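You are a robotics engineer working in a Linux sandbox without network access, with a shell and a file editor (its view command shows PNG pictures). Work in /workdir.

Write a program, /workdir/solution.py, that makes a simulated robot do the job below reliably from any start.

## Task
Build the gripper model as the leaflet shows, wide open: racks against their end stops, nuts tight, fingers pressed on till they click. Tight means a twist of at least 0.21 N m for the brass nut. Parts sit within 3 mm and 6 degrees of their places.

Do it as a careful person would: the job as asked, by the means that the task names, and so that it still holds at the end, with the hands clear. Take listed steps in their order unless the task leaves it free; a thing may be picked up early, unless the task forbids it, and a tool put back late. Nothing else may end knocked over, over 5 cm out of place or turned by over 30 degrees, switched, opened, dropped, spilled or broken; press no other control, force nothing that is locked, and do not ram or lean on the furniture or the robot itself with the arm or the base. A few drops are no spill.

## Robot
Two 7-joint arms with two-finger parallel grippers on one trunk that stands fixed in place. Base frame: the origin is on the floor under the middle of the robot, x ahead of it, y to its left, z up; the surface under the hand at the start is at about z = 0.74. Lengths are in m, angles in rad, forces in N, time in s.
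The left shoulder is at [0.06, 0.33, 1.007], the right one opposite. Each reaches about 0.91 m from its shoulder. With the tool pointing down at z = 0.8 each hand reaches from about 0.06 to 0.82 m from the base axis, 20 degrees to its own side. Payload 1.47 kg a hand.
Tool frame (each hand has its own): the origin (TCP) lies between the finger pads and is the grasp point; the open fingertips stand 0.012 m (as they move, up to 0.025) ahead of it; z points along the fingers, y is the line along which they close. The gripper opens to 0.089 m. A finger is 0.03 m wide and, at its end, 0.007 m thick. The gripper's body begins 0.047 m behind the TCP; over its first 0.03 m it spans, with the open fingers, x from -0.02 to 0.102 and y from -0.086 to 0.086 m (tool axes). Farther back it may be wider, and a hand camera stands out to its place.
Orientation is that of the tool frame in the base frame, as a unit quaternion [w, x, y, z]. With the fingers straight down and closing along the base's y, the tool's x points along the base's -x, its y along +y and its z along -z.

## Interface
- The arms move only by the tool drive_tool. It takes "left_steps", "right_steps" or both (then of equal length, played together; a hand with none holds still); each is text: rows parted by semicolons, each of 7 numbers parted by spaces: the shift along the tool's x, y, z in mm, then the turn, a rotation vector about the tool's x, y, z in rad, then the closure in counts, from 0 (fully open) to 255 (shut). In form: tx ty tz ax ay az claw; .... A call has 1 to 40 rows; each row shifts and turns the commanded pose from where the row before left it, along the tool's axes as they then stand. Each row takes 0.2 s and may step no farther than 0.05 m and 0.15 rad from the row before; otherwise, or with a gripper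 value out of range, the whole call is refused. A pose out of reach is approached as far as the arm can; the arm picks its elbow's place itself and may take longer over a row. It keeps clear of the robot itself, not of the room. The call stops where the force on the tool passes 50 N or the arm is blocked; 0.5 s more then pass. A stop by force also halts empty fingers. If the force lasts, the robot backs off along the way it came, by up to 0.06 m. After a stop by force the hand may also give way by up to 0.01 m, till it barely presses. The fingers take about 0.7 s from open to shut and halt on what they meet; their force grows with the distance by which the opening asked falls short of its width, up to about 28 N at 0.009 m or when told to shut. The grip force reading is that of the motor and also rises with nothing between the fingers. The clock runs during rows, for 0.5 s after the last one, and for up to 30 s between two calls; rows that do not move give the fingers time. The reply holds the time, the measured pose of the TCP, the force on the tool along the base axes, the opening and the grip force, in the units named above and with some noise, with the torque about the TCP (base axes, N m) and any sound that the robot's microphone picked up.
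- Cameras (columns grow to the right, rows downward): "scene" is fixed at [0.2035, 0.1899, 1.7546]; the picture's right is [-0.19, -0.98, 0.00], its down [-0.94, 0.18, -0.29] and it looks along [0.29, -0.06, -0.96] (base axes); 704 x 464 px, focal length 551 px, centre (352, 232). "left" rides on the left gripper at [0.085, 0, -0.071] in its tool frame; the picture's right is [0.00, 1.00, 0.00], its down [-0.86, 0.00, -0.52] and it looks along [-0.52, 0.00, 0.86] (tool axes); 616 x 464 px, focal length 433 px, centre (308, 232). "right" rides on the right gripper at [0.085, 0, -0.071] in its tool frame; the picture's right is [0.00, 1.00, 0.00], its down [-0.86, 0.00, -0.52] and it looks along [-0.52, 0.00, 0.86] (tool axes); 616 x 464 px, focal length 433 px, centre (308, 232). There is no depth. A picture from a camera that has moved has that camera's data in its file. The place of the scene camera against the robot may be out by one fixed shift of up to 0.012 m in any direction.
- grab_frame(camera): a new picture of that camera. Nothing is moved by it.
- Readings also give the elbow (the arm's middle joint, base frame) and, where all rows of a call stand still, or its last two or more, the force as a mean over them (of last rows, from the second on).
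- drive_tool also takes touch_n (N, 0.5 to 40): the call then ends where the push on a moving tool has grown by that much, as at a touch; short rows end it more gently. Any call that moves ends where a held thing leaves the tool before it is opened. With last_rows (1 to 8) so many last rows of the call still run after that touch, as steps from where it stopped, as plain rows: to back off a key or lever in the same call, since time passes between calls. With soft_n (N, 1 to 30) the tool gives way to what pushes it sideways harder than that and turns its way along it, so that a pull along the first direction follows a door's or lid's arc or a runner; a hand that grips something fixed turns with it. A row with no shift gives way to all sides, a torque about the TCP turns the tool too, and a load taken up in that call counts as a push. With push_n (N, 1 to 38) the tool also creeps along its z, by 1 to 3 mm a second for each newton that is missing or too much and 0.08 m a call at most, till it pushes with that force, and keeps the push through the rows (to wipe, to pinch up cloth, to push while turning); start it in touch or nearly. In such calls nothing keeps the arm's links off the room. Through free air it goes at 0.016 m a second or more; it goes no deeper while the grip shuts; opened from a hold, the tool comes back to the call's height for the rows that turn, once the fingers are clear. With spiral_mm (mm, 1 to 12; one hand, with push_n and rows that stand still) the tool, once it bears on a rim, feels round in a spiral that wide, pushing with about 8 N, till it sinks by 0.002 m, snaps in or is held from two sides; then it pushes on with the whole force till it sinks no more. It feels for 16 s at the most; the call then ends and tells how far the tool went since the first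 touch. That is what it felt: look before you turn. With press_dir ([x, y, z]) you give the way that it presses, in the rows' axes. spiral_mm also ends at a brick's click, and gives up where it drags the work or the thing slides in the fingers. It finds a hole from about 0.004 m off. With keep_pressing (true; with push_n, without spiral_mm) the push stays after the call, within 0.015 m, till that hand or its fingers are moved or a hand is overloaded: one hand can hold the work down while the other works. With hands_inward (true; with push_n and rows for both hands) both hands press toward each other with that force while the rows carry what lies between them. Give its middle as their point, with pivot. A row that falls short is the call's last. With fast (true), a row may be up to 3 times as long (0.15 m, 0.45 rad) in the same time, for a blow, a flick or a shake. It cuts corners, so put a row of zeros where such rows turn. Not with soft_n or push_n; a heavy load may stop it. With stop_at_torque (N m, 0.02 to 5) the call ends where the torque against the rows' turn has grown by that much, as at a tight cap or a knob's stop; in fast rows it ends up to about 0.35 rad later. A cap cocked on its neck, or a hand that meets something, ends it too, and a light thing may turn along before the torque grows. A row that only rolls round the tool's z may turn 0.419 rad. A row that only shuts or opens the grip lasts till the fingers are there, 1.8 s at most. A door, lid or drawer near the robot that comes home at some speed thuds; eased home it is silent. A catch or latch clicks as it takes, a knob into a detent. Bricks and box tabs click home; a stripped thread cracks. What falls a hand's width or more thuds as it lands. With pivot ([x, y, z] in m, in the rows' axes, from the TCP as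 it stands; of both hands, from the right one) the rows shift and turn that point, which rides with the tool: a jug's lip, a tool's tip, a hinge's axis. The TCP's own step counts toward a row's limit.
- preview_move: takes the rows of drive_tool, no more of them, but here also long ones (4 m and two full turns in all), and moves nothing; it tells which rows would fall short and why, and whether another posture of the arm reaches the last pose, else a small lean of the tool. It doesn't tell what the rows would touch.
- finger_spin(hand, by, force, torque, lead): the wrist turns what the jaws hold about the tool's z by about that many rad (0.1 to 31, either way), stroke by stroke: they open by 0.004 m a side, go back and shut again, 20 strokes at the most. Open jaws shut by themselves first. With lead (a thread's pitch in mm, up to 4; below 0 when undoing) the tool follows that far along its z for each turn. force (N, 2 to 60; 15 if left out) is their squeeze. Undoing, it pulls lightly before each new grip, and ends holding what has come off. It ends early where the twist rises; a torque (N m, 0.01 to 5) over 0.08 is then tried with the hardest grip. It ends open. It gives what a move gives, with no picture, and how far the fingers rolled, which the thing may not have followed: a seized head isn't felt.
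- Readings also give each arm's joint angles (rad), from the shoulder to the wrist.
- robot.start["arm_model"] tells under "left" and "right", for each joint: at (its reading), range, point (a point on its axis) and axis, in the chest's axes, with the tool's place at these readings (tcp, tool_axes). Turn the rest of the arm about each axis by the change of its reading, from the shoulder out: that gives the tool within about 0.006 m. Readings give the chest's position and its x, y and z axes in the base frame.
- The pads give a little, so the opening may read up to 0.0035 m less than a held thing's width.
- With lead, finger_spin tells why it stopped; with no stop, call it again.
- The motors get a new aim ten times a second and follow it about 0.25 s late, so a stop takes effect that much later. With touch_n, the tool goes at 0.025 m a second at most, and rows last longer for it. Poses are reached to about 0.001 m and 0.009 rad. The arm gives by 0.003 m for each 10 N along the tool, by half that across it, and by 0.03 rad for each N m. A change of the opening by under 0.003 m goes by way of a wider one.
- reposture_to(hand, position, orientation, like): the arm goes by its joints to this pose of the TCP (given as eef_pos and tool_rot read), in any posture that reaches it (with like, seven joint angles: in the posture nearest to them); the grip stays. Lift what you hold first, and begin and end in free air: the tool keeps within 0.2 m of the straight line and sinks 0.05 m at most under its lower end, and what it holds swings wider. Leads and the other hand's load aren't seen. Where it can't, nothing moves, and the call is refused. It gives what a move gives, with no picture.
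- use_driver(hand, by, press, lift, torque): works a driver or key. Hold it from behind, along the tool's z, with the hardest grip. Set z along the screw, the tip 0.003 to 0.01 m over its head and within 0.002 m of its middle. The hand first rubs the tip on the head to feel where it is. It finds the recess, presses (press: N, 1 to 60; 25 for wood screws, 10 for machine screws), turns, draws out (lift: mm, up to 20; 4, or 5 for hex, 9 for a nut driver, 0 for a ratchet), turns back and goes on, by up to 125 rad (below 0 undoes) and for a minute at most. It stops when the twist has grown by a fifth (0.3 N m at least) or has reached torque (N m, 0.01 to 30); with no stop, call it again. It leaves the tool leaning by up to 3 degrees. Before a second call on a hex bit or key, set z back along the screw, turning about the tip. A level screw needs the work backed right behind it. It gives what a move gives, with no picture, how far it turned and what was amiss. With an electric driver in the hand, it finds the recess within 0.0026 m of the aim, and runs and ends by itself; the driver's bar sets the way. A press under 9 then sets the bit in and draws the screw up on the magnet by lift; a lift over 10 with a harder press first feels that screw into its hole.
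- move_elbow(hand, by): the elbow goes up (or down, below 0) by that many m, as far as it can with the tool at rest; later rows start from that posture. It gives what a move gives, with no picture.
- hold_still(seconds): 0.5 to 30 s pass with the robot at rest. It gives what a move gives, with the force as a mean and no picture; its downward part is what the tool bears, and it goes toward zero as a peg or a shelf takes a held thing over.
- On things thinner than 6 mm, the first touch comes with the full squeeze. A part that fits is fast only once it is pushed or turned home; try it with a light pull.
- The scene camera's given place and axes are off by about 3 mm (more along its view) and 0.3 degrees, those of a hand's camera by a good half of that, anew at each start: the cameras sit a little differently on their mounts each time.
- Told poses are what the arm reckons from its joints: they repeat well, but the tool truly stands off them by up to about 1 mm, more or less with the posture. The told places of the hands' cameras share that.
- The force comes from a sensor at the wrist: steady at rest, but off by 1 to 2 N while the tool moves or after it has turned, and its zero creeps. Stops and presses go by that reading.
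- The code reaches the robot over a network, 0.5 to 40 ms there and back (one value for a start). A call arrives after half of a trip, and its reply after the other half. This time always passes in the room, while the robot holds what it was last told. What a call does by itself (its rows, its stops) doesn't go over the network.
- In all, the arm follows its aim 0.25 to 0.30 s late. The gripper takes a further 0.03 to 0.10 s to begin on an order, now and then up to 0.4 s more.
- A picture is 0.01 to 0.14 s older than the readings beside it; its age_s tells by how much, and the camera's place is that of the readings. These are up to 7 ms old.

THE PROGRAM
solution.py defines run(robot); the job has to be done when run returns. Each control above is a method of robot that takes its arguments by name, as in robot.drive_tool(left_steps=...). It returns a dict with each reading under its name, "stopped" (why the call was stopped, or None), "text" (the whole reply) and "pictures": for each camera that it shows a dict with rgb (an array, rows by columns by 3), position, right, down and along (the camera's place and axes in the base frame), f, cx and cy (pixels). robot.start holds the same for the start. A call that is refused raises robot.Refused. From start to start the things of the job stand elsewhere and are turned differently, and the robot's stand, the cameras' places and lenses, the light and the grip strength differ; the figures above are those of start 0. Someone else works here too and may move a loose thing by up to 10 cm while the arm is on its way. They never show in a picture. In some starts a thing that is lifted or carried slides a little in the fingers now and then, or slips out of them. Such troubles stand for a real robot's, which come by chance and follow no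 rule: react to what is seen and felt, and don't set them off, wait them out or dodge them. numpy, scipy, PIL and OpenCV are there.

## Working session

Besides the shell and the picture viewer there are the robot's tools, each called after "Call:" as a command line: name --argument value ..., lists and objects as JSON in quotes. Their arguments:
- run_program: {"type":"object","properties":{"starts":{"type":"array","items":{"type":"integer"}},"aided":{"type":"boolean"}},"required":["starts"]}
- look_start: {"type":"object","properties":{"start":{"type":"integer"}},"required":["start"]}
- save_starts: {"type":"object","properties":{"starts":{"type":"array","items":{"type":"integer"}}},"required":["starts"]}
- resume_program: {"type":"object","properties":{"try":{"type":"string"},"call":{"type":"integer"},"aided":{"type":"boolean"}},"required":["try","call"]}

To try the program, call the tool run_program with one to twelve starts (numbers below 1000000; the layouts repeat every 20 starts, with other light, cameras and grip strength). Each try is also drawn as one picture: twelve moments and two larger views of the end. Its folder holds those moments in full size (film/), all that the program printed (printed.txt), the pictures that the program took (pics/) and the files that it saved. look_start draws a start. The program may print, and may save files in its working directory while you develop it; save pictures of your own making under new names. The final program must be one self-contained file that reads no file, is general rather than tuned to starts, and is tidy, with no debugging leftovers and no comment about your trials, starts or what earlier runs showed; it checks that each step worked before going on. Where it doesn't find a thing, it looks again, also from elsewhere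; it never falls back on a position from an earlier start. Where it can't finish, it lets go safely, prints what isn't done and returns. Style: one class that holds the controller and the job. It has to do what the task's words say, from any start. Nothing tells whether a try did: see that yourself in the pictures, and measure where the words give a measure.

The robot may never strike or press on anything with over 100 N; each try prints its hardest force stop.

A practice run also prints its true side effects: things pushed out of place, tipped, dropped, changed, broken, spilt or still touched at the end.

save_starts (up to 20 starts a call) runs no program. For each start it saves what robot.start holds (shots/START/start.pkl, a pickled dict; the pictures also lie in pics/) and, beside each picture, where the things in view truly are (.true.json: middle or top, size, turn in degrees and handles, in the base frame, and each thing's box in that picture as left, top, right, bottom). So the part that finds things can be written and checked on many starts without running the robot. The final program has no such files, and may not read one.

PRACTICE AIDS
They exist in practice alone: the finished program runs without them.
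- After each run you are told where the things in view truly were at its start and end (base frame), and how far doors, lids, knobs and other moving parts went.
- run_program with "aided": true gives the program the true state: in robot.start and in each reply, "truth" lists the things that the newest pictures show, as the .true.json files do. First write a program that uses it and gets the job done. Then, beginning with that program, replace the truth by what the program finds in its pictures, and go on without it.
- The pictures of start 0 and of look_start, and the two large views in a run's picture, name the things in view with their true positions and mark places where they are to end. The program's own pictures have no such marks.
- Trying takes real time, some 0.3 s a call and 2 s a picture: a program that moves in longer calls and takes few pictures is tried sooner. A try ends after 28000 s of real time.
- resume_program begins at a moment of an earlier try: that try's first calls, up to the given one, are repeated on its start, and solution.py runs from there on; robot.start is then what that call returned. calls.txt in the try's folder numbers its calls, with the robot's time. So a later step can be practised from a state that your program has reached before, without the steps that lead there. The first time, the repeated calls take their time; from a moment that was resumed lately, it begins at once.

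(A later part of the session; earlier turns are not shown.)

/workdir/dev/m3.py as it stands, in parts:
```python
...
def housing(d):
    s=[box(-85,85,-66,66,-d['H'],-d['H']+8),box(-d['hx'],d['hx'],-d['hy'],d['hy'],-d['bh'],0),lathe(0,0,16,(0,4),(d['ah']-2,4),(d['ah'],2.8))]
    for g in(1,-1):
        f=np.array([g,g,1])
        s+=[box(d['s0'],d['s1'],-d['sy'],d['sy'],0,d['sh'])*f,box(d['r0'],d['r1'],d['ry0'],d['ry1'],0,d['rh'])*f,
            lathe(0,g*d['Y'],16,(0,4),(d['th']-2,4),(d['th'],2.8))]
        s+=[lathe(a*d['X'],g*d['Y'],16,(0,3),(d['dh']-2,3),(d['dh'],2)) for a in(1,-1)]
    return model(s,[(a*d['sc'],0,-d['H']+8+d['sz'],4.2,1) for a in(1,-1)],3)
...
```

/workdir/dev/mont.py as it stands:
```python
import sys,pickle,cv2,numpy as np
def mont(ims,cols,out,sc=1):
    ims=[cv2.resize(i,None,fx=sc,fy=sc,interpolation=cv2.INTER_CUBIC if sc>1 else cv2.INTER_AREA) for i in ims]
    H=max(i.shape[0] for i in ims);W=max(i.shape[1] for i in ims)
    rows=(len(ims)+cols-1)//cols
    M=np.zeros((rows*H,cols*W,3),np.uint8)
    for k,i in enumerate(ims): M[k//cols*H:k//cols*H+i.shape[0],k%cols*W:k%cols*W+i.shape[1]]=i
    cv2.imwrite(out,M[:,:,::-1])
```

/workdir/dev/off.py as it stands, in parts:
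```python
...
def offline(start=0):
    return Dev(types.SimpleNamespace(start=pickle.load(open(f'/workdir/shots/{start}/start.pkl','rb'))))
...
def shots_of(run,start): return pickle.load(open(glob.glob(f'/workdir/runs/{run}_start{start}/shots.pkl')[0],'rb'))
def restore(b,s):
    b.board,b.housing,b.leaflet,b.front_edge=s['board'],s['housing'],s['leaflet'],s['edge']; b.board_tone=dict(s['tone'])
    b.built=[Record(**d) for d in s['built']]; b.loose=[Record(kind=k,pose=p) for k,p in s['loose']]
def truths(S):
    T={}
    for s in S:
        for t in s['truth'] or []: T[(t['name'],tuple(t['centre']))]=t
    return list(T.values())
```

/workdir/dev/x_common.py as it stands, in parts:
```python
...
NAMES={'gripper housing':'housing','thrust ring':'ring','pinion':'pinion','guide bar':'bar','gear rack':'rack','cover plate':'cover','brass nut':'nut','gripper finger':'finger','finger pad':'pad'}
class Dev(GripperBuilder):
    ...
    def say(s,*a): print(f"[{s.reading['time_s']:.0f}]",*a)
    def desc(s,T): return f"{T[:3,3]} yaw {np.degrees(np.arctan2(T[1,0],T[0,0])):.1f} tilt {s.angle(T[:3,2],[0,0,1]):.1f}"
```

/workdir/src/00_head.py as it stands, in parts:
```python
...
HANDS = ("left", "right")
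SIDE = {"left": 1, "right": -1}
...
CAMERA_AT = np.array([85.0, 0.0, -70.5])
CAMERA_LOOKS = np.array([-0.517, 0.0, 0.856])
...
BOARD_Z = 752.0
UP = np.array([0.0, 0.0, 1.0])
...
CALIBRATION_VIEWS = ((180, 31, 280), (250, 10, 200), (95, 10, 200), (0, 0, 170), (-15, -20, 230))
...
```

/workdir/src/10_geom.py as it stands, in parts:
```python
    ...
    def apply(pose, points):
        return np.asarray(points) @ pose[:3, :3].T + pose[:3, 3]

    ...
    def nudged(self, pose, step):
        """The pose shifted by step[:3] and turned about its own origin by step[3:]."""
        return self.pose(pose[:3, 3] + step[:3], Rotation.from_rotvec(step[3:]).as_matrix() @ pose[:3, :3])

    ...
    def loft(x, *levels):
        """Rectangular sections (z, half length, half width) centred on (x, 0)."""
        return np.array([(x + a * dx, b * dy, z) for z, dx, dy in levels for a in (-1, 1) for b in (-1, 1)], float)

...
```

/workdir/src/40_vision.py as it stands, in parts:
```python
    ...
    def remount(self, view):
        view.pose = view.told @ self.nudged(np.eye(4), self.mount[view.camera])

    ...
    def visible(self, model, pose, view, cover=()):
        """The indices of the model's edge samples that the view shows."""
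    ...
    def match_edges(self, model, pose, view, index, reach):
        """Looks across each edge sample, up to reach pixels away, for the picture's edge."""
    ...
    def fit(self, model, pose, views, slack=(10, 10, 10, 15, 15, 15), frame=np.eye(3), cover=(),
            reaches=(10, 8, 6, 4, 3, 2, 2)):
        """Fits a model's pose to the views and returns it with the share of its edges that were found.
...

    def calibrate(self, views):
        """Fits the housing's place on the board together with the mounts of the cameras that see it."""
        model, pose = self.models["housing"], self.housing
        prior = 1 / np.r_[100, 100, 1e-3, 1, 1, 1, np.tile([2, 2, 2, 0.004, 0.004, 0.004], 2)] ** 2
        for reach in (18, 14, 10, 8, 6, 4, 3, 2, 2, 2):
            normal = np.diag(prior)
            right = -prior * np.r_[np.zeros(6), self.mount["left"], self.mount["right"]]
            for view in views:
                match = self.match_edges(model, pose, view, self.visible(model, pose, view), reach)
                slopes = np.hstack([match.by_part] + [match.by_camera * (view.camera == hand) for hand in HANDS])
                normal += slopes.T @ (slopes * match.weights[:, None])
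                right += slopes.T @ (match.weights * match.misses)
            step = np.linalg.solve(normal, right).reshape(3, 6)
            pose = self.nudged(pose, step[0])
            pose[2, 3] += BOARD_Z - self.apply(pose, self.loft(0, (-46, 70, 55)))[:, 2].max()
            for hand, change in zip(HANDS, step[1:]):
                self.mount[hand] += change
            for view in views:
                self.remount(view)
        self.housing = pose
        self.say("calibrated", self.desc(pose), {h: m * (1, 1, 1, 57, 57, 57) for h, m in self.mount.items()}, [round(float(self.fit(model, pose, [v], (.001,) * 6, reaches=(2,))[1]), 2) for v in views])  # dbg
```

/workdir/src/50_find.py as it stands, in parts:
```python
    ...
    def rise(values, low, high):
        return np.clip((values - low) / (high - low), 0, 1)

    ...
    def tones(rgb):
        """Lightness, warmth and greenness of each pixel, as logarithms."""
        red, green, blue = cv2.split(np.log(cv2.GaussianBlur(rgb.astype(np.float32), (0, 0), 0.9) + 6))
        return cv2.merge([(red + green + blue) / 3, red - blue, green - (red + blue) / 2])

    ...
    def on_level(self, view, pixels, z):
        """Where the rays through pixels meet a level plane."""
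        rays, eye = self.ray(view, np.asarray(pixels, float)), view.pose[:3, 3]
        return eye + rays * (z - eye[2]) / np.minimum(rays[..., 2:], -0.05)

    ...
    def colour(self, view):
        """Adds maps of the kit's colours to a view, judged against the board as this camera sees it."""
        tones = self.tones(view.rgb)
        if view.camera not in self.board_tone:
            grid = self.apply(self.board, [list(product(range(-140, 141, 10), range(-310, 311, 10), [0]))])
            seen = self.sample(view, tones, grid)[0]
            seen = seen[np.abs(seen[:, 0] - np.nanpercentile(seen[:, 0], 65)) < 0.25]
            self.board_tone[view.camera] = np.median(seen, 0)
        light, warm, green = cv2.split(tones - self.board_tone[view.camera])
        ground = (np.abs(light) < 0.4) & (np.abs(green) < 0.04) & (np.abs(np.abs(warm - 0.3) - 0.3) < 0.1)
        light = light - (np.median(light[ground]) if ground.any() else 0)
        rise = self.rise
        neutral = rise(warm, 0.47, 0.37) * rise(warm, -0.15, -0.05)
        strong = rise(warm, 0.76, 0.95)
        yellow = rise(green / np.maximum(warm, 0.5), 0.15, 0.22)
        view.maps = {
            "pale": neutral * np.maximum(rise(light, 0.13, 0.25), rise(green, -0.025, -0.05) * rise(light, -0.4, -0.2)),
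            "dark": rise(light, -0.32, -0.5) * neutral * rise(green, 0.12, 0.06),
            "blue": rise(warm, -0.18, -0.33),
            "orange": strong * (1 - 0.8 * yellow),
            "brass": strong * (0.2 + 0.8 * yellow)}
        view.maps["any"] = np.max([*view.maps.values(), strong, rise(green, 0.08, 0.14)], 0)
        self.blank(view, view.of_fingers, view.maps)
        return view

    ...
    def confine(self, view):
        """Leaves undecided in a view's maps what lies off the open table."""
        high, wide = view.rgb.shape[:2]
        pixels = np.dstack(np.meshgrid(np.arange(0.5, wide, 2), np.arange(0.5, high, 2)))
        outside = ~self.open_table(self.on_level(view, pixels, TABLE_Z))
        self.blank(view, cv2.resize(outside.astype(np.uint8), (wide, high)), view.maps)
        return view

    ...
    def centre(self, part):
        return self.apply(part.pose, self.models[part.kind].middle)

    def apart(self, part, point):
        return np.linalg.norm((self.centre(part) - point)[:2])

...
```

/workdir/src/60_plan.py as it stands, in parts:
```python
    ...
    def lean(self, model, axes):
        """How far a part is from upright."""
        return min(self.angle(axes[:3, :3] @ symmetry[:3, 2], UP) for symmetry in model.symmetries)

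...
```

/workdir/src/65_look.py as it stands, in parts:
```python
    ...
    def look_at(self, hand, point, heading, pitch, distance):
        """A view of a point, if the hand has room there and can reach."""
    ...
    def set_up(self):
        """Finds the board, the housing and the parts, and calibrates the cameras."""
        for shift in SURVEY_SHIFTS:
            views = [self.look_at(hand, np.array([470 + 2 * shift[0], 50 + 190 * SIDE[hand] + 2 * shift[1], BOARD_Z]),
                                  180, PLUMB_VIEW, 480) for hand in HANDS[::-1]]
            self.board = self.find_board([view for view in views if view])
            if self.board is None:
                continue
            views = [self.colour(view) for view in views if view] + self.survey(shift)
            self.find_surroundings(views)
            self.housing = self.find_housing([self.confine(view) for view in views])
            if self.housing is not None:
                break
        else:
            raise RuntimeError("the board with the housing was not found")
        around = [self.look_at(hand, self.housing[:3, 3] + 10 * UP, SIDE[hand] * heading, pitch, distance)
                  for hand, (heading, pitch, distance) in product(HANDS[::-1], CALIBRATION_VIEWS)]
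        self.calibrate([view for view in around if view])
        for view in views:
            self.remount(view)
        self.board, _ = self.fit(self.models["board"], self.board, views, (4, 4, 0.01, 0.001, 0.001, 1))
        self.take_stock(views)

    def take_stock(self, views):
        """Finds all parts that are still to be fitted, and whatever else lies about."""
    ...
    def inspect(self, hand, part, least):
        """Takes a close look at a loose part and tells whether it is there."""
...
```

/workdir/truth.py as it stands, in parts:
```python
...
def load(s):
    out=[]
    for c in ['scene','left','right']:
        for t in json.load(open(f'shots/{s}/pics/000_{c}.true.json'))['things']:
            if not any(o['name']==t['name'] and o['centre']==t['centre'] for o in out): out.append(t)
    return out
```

View /workdir/v/a.png

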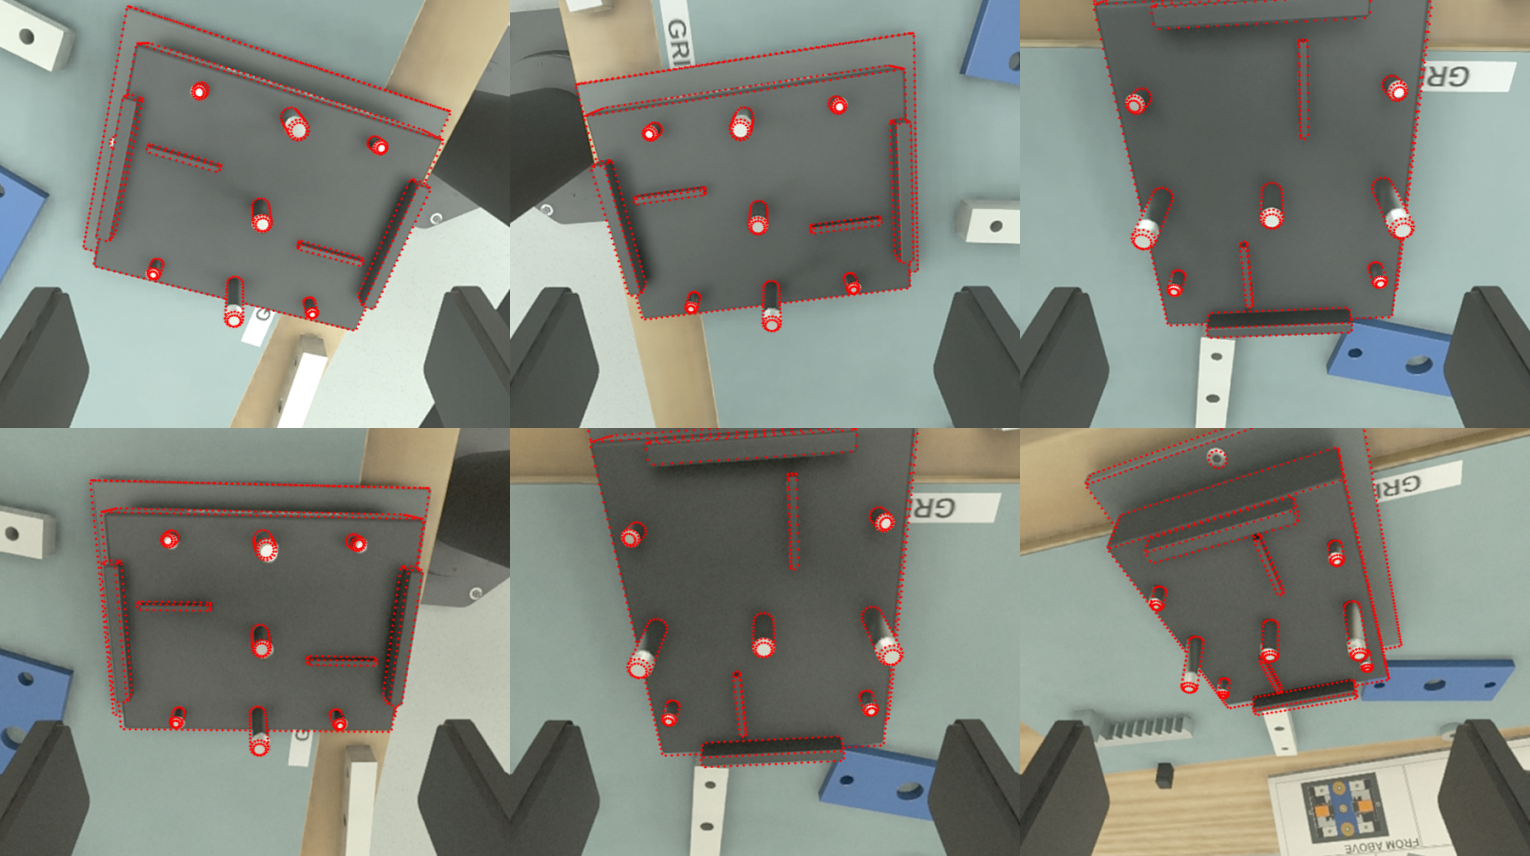

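```bash
cd /workdir; python3 - <<'E'
def sub(f,a,b):
    s=open(f).read(); assert s.count(a)==1,(f,a,s.count(a)); open(f,'w').write(s.replace(a,b))
s=open('src/40_vision.py').read(); i=s.index('    def calibrate')
open('src/40_vision.py','w').write(s[:i]+'''    def calibrate(self, hand, views):
        """Fits the housing's place on the board together with the mount of the camera that sees it."""
        model, pose = self.models["housing"], self.housing
        prior = 1 / np.array([100, 100, 1e-3, 1, 1, 1, 2, 2, 2, 0.004, 0.004, 0.004]) ** 2
        for reach in (18, 14, 10, 8, 6, 4, 3, 2, 2, 2):
            normal, right = np.diag(prior), -prior * np.r_[np.zeros(6), self.mount[hand]]
            for view in views:
                match = self.match_edges(model, pose, view, self.visible(model, pose, view), reach)
                slopes = np.hstack([match.by_part, match.by_camera])
                normal += slopes.T @ (slopes * match.weights[:, None])
                right += slopes.T @ (match.weights * match.misses)
            step = np.linalg.solve(normal, right)
            pose = self.nudged(pose, step[:6])
            pose[2, 3] += BOARD_Z - self.apply(pose, self.loft(0, (-46, 70, 55)))[:, 2].max()
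            self.mount[hand] += step[6:]
            for view in views:
                self.remount(view)
        self.housing = pose
        self.say("calibrated", hand, self.desc(pose), self.mount[hand] * (1, 1, 1, 57, 57, 57), [round(float(self.fit(model, pose, [v], (.001,) * 6, reaches=(2,))[1]), 2) for v in views])  # dbg
''')
sub('src/65_look.py','''        around = [self.look_at(hand, self.housing[:3, 3] + 10 * UP, SIDE[hand] * heading, pitch, distance)
                  for hand, (heading, pitch, distance) in product(HANDS[::-1], CALIBRATION_VIEWS)]
        self.calibrate([view for view in around if view])
''','''        for hand in HANDS[::-1]:
            around = [self.look_at(hand, self.housing[:3, 3] + 10 * UP, SIDE[hand] * heading, pitch, distance)
                      for heading, pitch, distance in CALIBRATION_VIEWS]
            self.calibrate(hand, [view for view in around if view])
''')
E
cd dev; cat > c3.py <<'E'
from off import *
b=offline(); ims=[]
for st in (58,41,44,59,40):
    S=shots_of('015',st); C=S[10:20]; restore(b,C[0]); V=[view(b,s) for s in C]
    for h in HANDS[::-1]: b.calibrate(h,[v for v in V if v.camera==h])
    pickle.dump((b.mount,b.housing),open(f'/tmp/cal{st}.pkl','wb'))
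    for i,s in enumerate(S):
        if 'pad' in s['tag'] and st in(58,41,40,44) and s['cam']=='left' and len(ims)<32 and 'pad' not in S[i-2]['tag']:
            restore(b,s); v=b.colour(view(b,s)); ims.append((255*(v.rgb[152:312,228:388]/255.)**.7).astype(np.uint8)); ims.append(np.dstack([v.maps['dark'][152:312,228:388]*255]*3).astype(np.uint8))
            t=b.tones(v.rgb)-b.board_tone[v.camera]; print(st,i,t[228:236,304:312].mean((0,1)),t[180:190,250:260].mean((0,1)))
mont(ims,8,'/workdir/v/a.png',1.2)
E
python3 c3.py
```

```text
[0] calibrated right [483.42 -10.91 797.69] yaw 174.6 tilt 0.2 [ 0.42 -1.32 -3.19 -0.14  0.12 -0.07] [0.72, 0.62, 0.64, 0.62, 0.46]
[0] calibrated left [482.96 -10.75 797.85] yaw 174.5 tilt 0.1 [ 1.01 -0.69  0.53  0.19  0.12  0.12] [0.73, 0.68, 0.68, 0.67, 0.62]
58 20 [-1.19  0.13 -0.03] [-0.34 -0.01  0.01]
58 21 [-1.38  0.15 -0.02] [-0.24  0.6  -0.  ]
[0] calibrated right [484.91  48.26 797.78] yaw 99.3 tilt 0.1 [ 0.14  0.74  2.91  0.03 -0.01  0.07] [0.73, 0.67, 0.67, 0.55, 0.57]
[0] calibrated left [484.61  47.79 797.9 ] yaw 99.2 tilt 0.1 [ 1.64 -0.86 -3.15  0.09 -0.11  0.28] [0.74, 0.64, 0.6, 0.55, 0.4]
41 30 [-1.25  0.11 -0.02] [ 0.03 -0.02  0.01]
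41 31 [-1.09  0.12 -0.03] [-0.18 -0.02  0.01]
[0] calibrated right [424.63  50.89 797.85] yaw 89.9 tilt 0.1 [-0.28  0.    1.71 -0.05 -0.01  0.19] [0.71, 0.59, 0.62, 0.57, 0.51]
[0] calibrated left [425.79  50.34 797.77] yaw 90.0 tilt 0.2 [-0.84 -0.1  -0.7  -0.06 -0.2   0.29] [0.74, 0.71, 0.64, 0.58, 0.5]
44 30 [-1.03  0.12 -0.03] [-0.17 -0.01  0.01]
44 31 [-1.27  0.12 -0.03] [-0.25 -0.02  0.01]
[0] calibrated right [437.5  138.62 796.62] yaw 89.4 tilt 1.4 [ 1.54 -0.84  2.75 -0.01  0.2   0.03] [0.7, 0.63, 0.68, 0.57, 0.54]
[0] calibrated left [437.36 138.66 796.59] yaw 89.7 tilt 1.4 [-0.09  1.21 -4.49  0.19 -0.12 -0.33] [0.72, 0.66, 0.64, 0.6, 0.44]
[0] calibrated right [397.39  53.94 796.64] yaw 3.0 tilt 1.0 [-1.56  0.31  2.74 -0.24  0.25  0.18] [0.74, 0.56, 0.66, 0.56, 0.55]
[0] calibrated left [396.03  53.51 796.58] yaw 3.3 tilt 1.1 [-0.31  0.55 -1.04  0.03  0.04  0.22] [0.61, 0.6, 0.57, 0.58, 0.49]
40 20 [-1.03  0.15 -0.03] [-0.02  0.01  0.01]
40 21 [-0.98  0.15 -0.04] [ 0.01  0.6  -0.  ]
```

View /workdir/v/a.png

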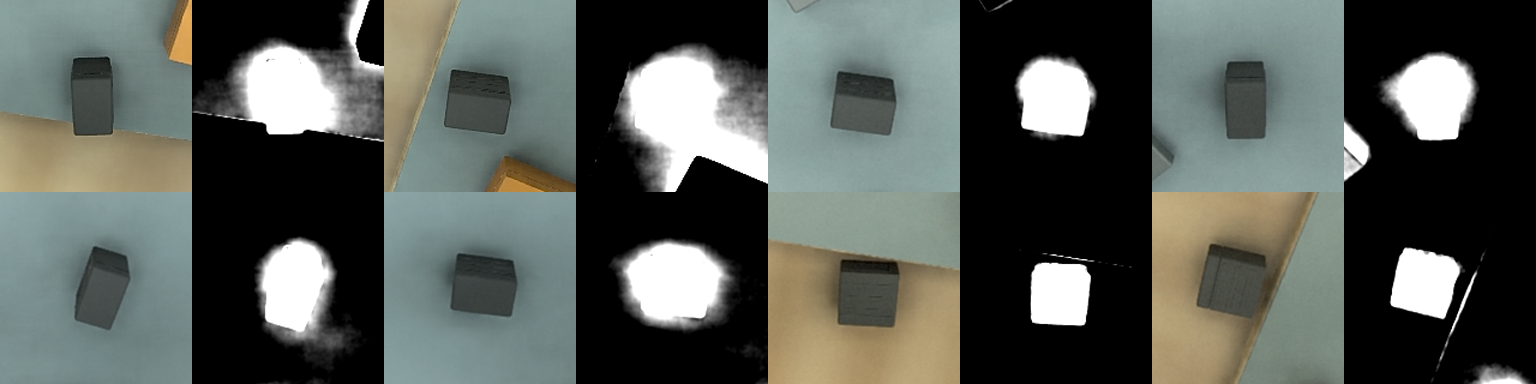

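```bash
cd /workdir; python3 - <<'E'
def sub(f,a,b):
    s=open(f).read(); assert s.count(a)==1,(f,a,s.count(a)); open(f,'w').write(s.replace(a,b))
sub('src/50_find.py','''rise(light, -0.32, -0.5) * neutral''','''rise(3 * np.clip(warm, 0, 0.14) - light, 0.55, 0.9) * neutral''')
E
cd dev; cat > e1.py <<'E'
from off import *
import time
b=offline()
def err(p,T):
    ts=[t for t in T if NAMES.get(t['name'])==p.kind]
    d,t=min([(np.linalg.norm(np.array(t['centre'])*1000-b.centre(p)),t) for t in ts],key=lambda x:x[0])
    return d,t,f"{p.kind} {p.score:.2f} err {np.array(t['centre'])*1000-b.centre(p) if d<5 else round(d)} tilt {b.lean(b.models[p.kind],p.pose):.0f}/{t['tilt']}"
def V_(s,mount):
    s=dict(s,mount=mount[s['cam']].copy()); return view(b,s)
mode=sys.argv[1]
for rs in sys.argv[2:]:
    run,st=rs.split(':'); S=shots_of(run,st); T=truths(S); mount,H=pickle.load(open(f'/tmp/cal{st}.pkl','rb')) if run=='015' else ({h:[s for s in S if s['cam']==h][-1]['mount'] for h in HANDS},S[20]['housing'])
    restore(b,S[20]); b.housing=H; b.built=[]; b.clutter=[]
    if 's' in mode:
        t0=time.time(); V=[b.confine(b.colour(V_(s,mount))) for s in S[:10]]; b.take_stock(V)
        print(st,f'{time.time()-t0:.0f}s',[err(p,T)[2] for p in b.loose if err(p,T)[0]>4 or p.score<.62 or abs(b.lean(b.models[p.kind],p.pose)-err(p,T)[1]['tilt']%180)>8],flush=True)
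    if 'i' in mode:
        i=20
        while i<len(S)-1:
            kind=S[i]['tag'].split()[-1]; restore(b,S[i]); b.housing=H
            views=[b.colour(V_(s,mount)) for s in S[i:i+2]]; i+=2; more=[]
            while i<len(S) and kind=='pad' and 'pad' in S[i]['tag'] and S[i]['cam']==S[i-1]['cam'] and np.linalg.norm((S[i]['tool']@np.r_[CAMERA_AT+190*CAMERA_LOOKS,1]-S[i-1]['tool']@np.r_[CAMERA_AT+190*CAMERA_LOOKS,1]))<75: more.append(V_(S[i],mount)); i+=1
            aim=b.on_level(views[0],views[0].centre,757); part=min([p for p in b.loose if p.kind==kind],key=lambda p:b.apart(p,aim))
            b.close_views=lambda *a:views; b.look_from=lambda *a:more.pop(0) if more else None; b.say=lambda *a:print('     ',*a) if a[0]=='slot' else None
            t0=time.time(); b.inspect(views[0].camera,part,0.01); print('  ',st,err(part,T)[2],f'{time.time()-t0:.1f}s',flush=True)
E
(python3 e1.py si 015:58 015:41 015:44 >/tmp/a.txt 2>&1 & python3 e1.py si 015:59 015:40 >/tmp/b.txt 2>&1; wait); cat /tmp/a.txt /tmp/b.txt | grep -v stock
```

```text
58 27s ['pad 0.64 err [-0.11  0.69 -0.23] tilt 0/90', 'ring 0.62 err [-0.87 -0.01  0.21] tilt 0/0']
      slot [0.8  0.8  0.99 0.8 ] 2
   58 pad 0.62 err [ 0.26 -0.68  0.05] tilt 0/0 0.2s
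   58 nut 0.79 err [-0.06 -0.39 -0.28] tilt 23/23 0.4s
   58 finger 0.79 err [ 0.02 -0.75 -0.85] tilt 0/0 0.8s
   58 bar 0.76 err [ 0.56 -0.15 -0.32] tilt 90/90 2.1s
   58 rack 0.62 err [ 0.12  0.04 -0.19] tilt 0/0 1.6s
   58 ring 0.56 err [-0.5  -0.12 -0.54] tilt 0/0 0.1s
   58 pinion 0.76 err [ 0.2  -0.28 -0.6 ] tilt 28/28 0.4s
      slot [1.   1.01 0.27 0.8 ] 4
   58 pad 0.67 err [-0.25  0.51  0.16] tilt 90/90 0.3s
   58 rack 0.50 err [-0.75  0.09  0.21] tilt 0/0 1.6s
   58 finger 0.79 err [-0.79  0.31 -0.34] tilt 0/0 0.8s
   58 nut 0.78 err [-0.65  0.07 -0.65] tilt 0/0 0.5s
   58 bar 0.81 err [-0.46 -0.07 -0.38] tilt 11/11 3.2s
41 38s ['pad 0.68 err [-0.64 -0.47 -0.07] tilt 180/0', 'pad 0.67 err [-0.07 -0.13 -0.06] tilt 180/0', 'bar 0.64 err [ 1.42  0.28 -4.62] tilt 19/12', 'nut 0.58 err [-0.37  0.43  0.05] tilt 90/90']
   41 finger 0.81 err [-0.94  0.39 -0.33] tilt 90/90 0.7s
   41 nut 0.64 err [ 0.    0.67 -0.14] tilt 90/90 0.4s
   41 rack 0.62 err [-0.59  0.17  0.02] tilt 0/0 1.4s
   41 ring 0.64 err [-0.07  0.16 -0.33] tilt 0/0 0.1s
   41 bar 0.68 err [ 1.1  -2.05  0.62] tilt 15/0 0.5s
      slot [0.8  0.8  0.99 0.8 ] 2
   41 pad 0.73 err [ 0.18 -0.03  0.03] tilt 0/0 0.2s
   41 bar 0.41 err 284 tilt 65/0 2.1s
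   41 nut 0.80 err [-0.03 -0.3  -0.54] tilt 0/0 0.1s
   41 rack 0.64 err [-0.36  0.09  0.07] tilt 0/0 1.5s
   41 finger 0.81 err [-0.24 -0.22  0.48] tilt 0/0 0.8s
   41 pinion 0.73 err [ 0.05 -0.34 -0.25] tilt 25/25 0.6s
44 35s ['pinion 0.78 err 8 tilt 176/0', 'pad 0.60 err [-0.93 -0.67 -0.22] tilt 0/0', 'ring 0.56 err 543 tilt 79/50']
   44 ring 0.27 err 547 tilt 90/50 0.1s
   44 bar 0.76 err [-0.47  0.01 -0.4 ] tilt 0/0 0.7s
   44 finger 0.82 err [-0.63  0.33 -0.08] tilt 0/0 2.6s
   44 rack 0.67 err [-0.95 -0.81 -0.43] tilt 0/0 1.6s
   44 nut 0.80 err [-0.58 -0.19 -0.36] tilt 0/0 0.5s
      slot [0.8 1.  0.8 0.8] 2
   44 pad 0.69 err [-0.77 -0.35  0.16] tilt 90/0 0.3s
      slot [1.09 0.99 0.8  0.8 ] 3
   44 pad 0.68 err [ 0.43 -0.61  0.02] tilt 90/0 0.6s
   44 rack 0.59 err [ 0.19 -1.63 -0.02] tilt 0/0 1.6s
   44 pinion 0.75 err [ 0.4  -1.31 -0.33] tilt 0/0 0.5s
   44 finger 0.79 err [-0.23 -0.84 -0.05] tilt 0/0 0.9s
   44 nut 0.80 err [-0.19 -0.34  0.19] tilt 21/21 0.6s
   44 bar 0.82 err [ 0.02 -0.45 -0.92] tilt 0/0 0.6s
59 34s ['pad 0.70 err [-0.12 -0.72  0.25] tilt 180/0', 'nut 0.59 err [ 0.67  0.02 -0.79] tilt 48/46', 'nut 0.57 err [-0.34 -0.41 -0.43] tilt 56/55']
   59 nut 0.67 err [-0.28 -0.8  -0.71] tilt 47/46 0.6s
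   59 finger 0.83 err [ 0.92 -0.03 -0.25] tilt 0/0 2.7s
   59 bar 0.81 err [ 0.51 -0.29 -0.79] tilt 0/0 0.6s
   59 rack 0.65 err [ 0.59 -0.58 -0.18] tilt 0/0 1.5s
   59 bar 0.84 err [ 0.61 -0.58 -0.36] tilt 0/0 0.5s
   59 pinion 0.74 err [ 0.24 -0.29  0.57] tilt 0/0 0.2s
      slot [0.8  1.11 1.01 0.8 ] 3
   59 pad 0.69 err [ 0.23 -0.9   0.7 ] tilt 0/0 0.7s
   59 ring 0.71 err [ 0.29 -0.05  0.26] tilt 0/0 0.1s
      slot [0.8  1.   1.08 0.8 ] 3
   59 pad 0.70 err [ 0.29 -0.22  0.96] tilt 90/0 0.3s
   59 rack 0.65 err [-0.2  -0.58  0.92] tilt 0/0 1.6s
   59 nut 0.69 err [0.08 0.18 0.74] tilt 55/55 0.5s
   59 finger 0.78 err [-0.02 -0.16  1.09] tilt 0/0 2.6s
40 46s ['pinion 0.76 err 8 tilt 179/0', 'pad 0.64 err [-0.55  0.97  0.02] tilt 180/0', 'bar 0.49 err [-0.25 -0.12 -0.66] tilt 90/90']
      slot [0.8  0.8  0.96 1.  ] 4
   40 pad 0.66 err [ 0.43  0.47 -0.02] tilt 90/90 0.7s
   40 finger 0.80 err [ 0.68  0.14 -1.07] tilt 0/0 0.9s
   40 nut 0.78 err [ 0.18  0.23 -1.03] tilt 0/0 0.4s
   40 rack 0.65 err [ 0.24  0.75 -0.4 ] tilt 0/0 1.7s
   40 bar 0.66 err [-0.32  0.27 -0.28] tilt 90/90 0.5s
   40 ring 0.57 err [ 0.11 -0.1  -0.52] tilt 0/0 0.3s
   40 bar 0.82 err [-0.89  0.23  0.55] tilt 0/0 0.5s
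   40 rack 0.61 err [-0.59  0.73  0.92] tilt 0/0 1.5s
      slot [1.04 1.   1.04 0.8 ] 4
   40 pad 0.67 err [-0.91  0.1   0.71] tilt 0/0 0.8s
   40 nut 0.79 err [-0.67  0.29  0.42] tilt 0/0 0.4s
   40 pinion 0.74 err [-0.84  0.57  1.07] tilt 0/0 0.5s
   40 finger 0.75 err [-0.34  1.08  0.95] tilt 0/0 2.5s
```

```bash
cd /workdir && ls -la . src dev runs | head -150 && wc -l src/*.py dev/*.py
```

```text
.:
total 132
drwxr-xr-x 10 agent agent  4096 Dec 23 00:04 .
drwxr-xr-x 22 root  root   4096 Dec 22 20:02 ..
drwxr-xr-x  2 agent agent  4096 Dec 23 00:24 dev
drwxr-xr-x  2 agent agent  4096 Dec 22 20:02 pics
drwxr-xr-x 37 agent agent  4096 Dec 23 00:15 runs
drwxr-xr-x 22 agent agent  4096 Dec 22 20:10 shots
-rw-r--r--  1 agent agent 84361 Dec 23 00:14 solution.py
drwxr-xr-x  2 agent agent  4096 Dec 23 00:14 src
drwxr-xr-x  2 agent agent  4096 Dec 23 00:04 src_old1
drwxr-xr-x  3 agent agent  4096 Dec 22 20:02 start0
-rw-r--r--  1 agent agent   278 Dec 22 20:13 truth.py
drwxr-xr-x  2 agent agent  4096 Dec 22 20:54 v

dev:
total 144
drwxr-xr-x  2 agent agent 4096 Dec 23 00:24 .
drwxr-xr-x 10 agent agent 4096 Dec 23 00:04 ..
-rw-r--r--  1 agent agent 2092 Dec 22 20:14 base.py
-rw-r--r--  1 agent agent  223 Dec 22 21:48 build.py
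-rw-r--r--  1 agent agent 1932 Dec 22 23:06 c1.py
-rw-r--r--  1 agent agent 1568 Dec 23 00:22 c2.py
-rw-r--r--  1 agent agent  796 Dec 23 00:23 c3.py
-rw-r--r--  1 agent agent 1291 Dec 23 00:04 d1.py
-rw-r--r--  1 agent agent 2401 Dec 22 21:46 dims.py
-rw-r--r--  1 agent agent 1948 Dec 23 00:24 e1.py
-rw-r--r--  1 agent agent 1314 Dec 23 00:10 h1.py
-rw-r--r--  1 agent agent 1173 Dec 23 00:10 h2.py
-rw-r--r--  1 agent agent 1300 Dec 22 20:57 m1.py
-rw-r--r--  1 agent agent  989 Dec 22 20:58 m2.py
-rw-r--r--  1 agent agent 1334 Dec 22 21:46 m3.py
-rw-r--r--  1 agent agent 3378 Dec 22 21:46 m4.py
-rw-r--r--  1 agent agent 1206 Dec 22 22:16 m5.py
-rw-r--r--  1 agent agent 1442 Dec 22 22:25 m6.py
-rw-r--r--  1 agent agent 3329 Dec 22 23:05 m7.py
-rw-r--r--  1 agent agent  740 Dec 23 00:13 m8.py
-rw-r--r--  1 agent agent  446 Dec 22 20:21 mont.py
-rw-r--r--  1 agent agent 2707 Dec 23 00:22 off.py
-rw-r--r--  1 agent agent  307 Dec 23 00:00 s1.py
-rw-r--r--  1 agent agent  762 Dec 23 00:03 s2.py
-rw-r--r--  1 agent agent  534 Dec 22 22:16 show.py
-rw-r--r--  1 agent agent  539 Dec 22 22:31 t1.py
-rw-r--r--  1 agent agent 7106 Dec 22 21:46 vis.py
-rw-r--r--  1 agent agent  196 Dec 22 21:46 x14.pkl
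-rw-r--r--  1 agent agent 4479 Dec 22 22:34 x_asm.py
-rw-r--r--  1 agent agent 1759 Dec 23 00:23 x_common.py
-rw-r--r--  1 agent agent  394 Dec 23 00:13 x_data.py
-rw-r--r--  1 agent agent  656 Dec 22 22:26 x_mot.py
-rw-r--r--  1 agent agent 1080 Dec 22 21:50 x_survey.py
-rw-r--r--  1 agent agent 2219 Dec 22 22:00 x_under.py

runs:
total 148
drwxr-xr-x 37 agent agent 4096 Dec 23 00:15 .
drwxr-xr-x 10 agent agent 4096 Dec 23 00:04 ..
drwxr-xr-x  3 agent agent 4096 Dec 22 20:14 002_start14
drwxr-xr-x  4 agent agent 4096 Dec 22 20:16 003_start7
drwxr-xr-x  4 agent agent 4096 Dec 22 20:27 004_start14
drwxr-xr-x  4 agent agent 4096 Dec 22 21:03 005_start14
drwxr-xr-x  4 agent agent 4096 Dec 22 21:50 006_start21
drwxr-xr-x  4 agent agent 4096 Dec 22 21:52 007_start21
drwxr-xr-x  4 agent agent 4096 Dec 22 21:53 008_start20
drwxr-xr-x  4 agent agent 4096 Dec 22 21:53 008_start22
drwxr-xr-x  4 agent agent 4096 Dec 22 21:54 008_start23
drwxr-xr-x  4 agent agent 4096 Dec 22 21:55 008_start24
drwxr-xr-x  4 agent agent 4096 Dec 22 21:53 008_start25
drwxr-xr-x  4 agent agent 4096 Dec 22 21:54 008_start26
drwxr-xr-x  4 agent agent 4096 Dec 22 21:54 008_start27
drwxr-xr-x  4 agent agent 4096 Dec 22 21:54 008_start28
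drwxr-xr-x  4 agent agent 4096 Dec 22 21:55 008_start29
drwxr-xr-x  4 agent agent 4096 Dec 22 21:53 008_start30
drwxr-xr-x  4 agent agent 4096 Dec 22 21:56 009_start31
drwxr-xr-x  4 agent agent 4096 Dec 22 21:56 009_start32
drwxr-xr-x  4 agent agent 4096 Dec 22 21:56 009_start33
drwxr-xr-x  4 agent agent 4096 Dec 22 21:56 009_start34
drwxr-xr-x  4 agent agent 4096 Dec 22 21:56 009_start35
drwxr-xr-x  4 agent agent 4096 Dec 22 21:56 009_start36
drwxr-xr-x  4 agent agent 4096 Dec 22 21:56 009_start37
drwxr-xr-x  4 agent agent 4096 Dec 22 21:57 009_start38
drwxr-xr-x  4 agent agent 4096 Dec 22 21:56 009_start39
drwxr-xr-x  4 agent agent 4096 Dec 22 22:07 010_start11
drwxr-xr-x  4 agent agent 4096 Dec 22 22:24 011_start11
drwxr-xr-x  4 agent agent 4096 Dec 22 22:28 012_start11
drwxr-xr-x  4 agent agent 4096 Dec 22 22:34 013_start11
drwxr-xr-x  4 agent agent 4096 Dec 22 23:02 014_start11
drwxr-xr-x  4 agent agent 4096 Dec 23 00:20 015_start40
drwxr-xr-x  4 agent agent 4096 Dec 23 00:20 015_start41
drwxr-xr-x  4 agent agent 4096 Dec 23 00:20 015_start44
drwxr-xr-x  4 agent agent 4096 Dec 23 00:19 015_start58
drwxr-xr-x  4 agent agent 4096 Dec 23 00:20 015_start59

src:
total 108
drwxr-xr-x  2 agent agent  4096 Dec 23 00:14 .
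drwxr-xr-x 10 agent agent  4096 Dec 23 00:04 ..
-rw-r--r--  1 agent agent  3381 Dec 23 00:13 00_head.py
-rw-r--r--  1 agent agent   946 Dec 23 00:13 05_init.py
-rw-r--r--  1 agent agent  3611 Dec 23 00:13 10_geom.py
-rw-r--r--  1 agent agent 11072 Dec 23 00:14 20_models.py
-rw-r--r--  1 agent agent  5614 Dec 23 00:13 30_motion.py
-rw-r--r--  1 agent agent  7254 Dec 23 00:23 40_vision.py
-rw-r--r--  1 agent agent 17315 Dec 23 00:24 50_find.py
-rw-r--r--  1 agent agent 10332 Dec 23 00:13 60_plan.py
-rw-r--r--  1 agent agent  9218 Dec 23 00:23 65_look.py
-rw-r--r--  1 agent agent  7985 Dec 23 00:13 70_handle.py
-rw-r--r--  1 agent agent  5403 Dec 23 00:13 80_job.py
    66 src/00_head.py
    21 src/05_init.py
    94 src/10_geom.py
   181 src/20_models.py
   115 src/30_motion.py
   113 src/40_vision.py
   288 src/50_find.py
   180 src/60_plan.py
   163 src/65_look.py
   154 src/70_handle.py
   107 src/80_job.py
    39 dev/base.py
     5 dev/build.py
    28 dev/c1.py
    24 dev/c2.py
    11 dev/c3.py
    21 dev/d1.py
    38 dev/dims.py
    25 dev/e1.py
    18 dev/h1.py
    16 dev/h2.py
    19 dev/m1.py
    16 dev/m2.py
    21 dev/m3.py
    48 dev/m4.py
    13 dev/m5.py
    20 dev/m6.py
    41 dev/m7.py
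     9 dev/m8.py
     8 dev/mont.py
    50 dev/off.py
     9 dev/s1.py
     9 dev/s2.py
    10 dev/show.py
    12 dev/t1.py
   139 dev/vis.py
    71 dev/x_asm.py
    22 dev/x_common.py
    11 dev/x_data.py
    12 dev/x_mot.py
    19 dev/x_survey.py
    41 dev/x_under.py
  2307 total
```

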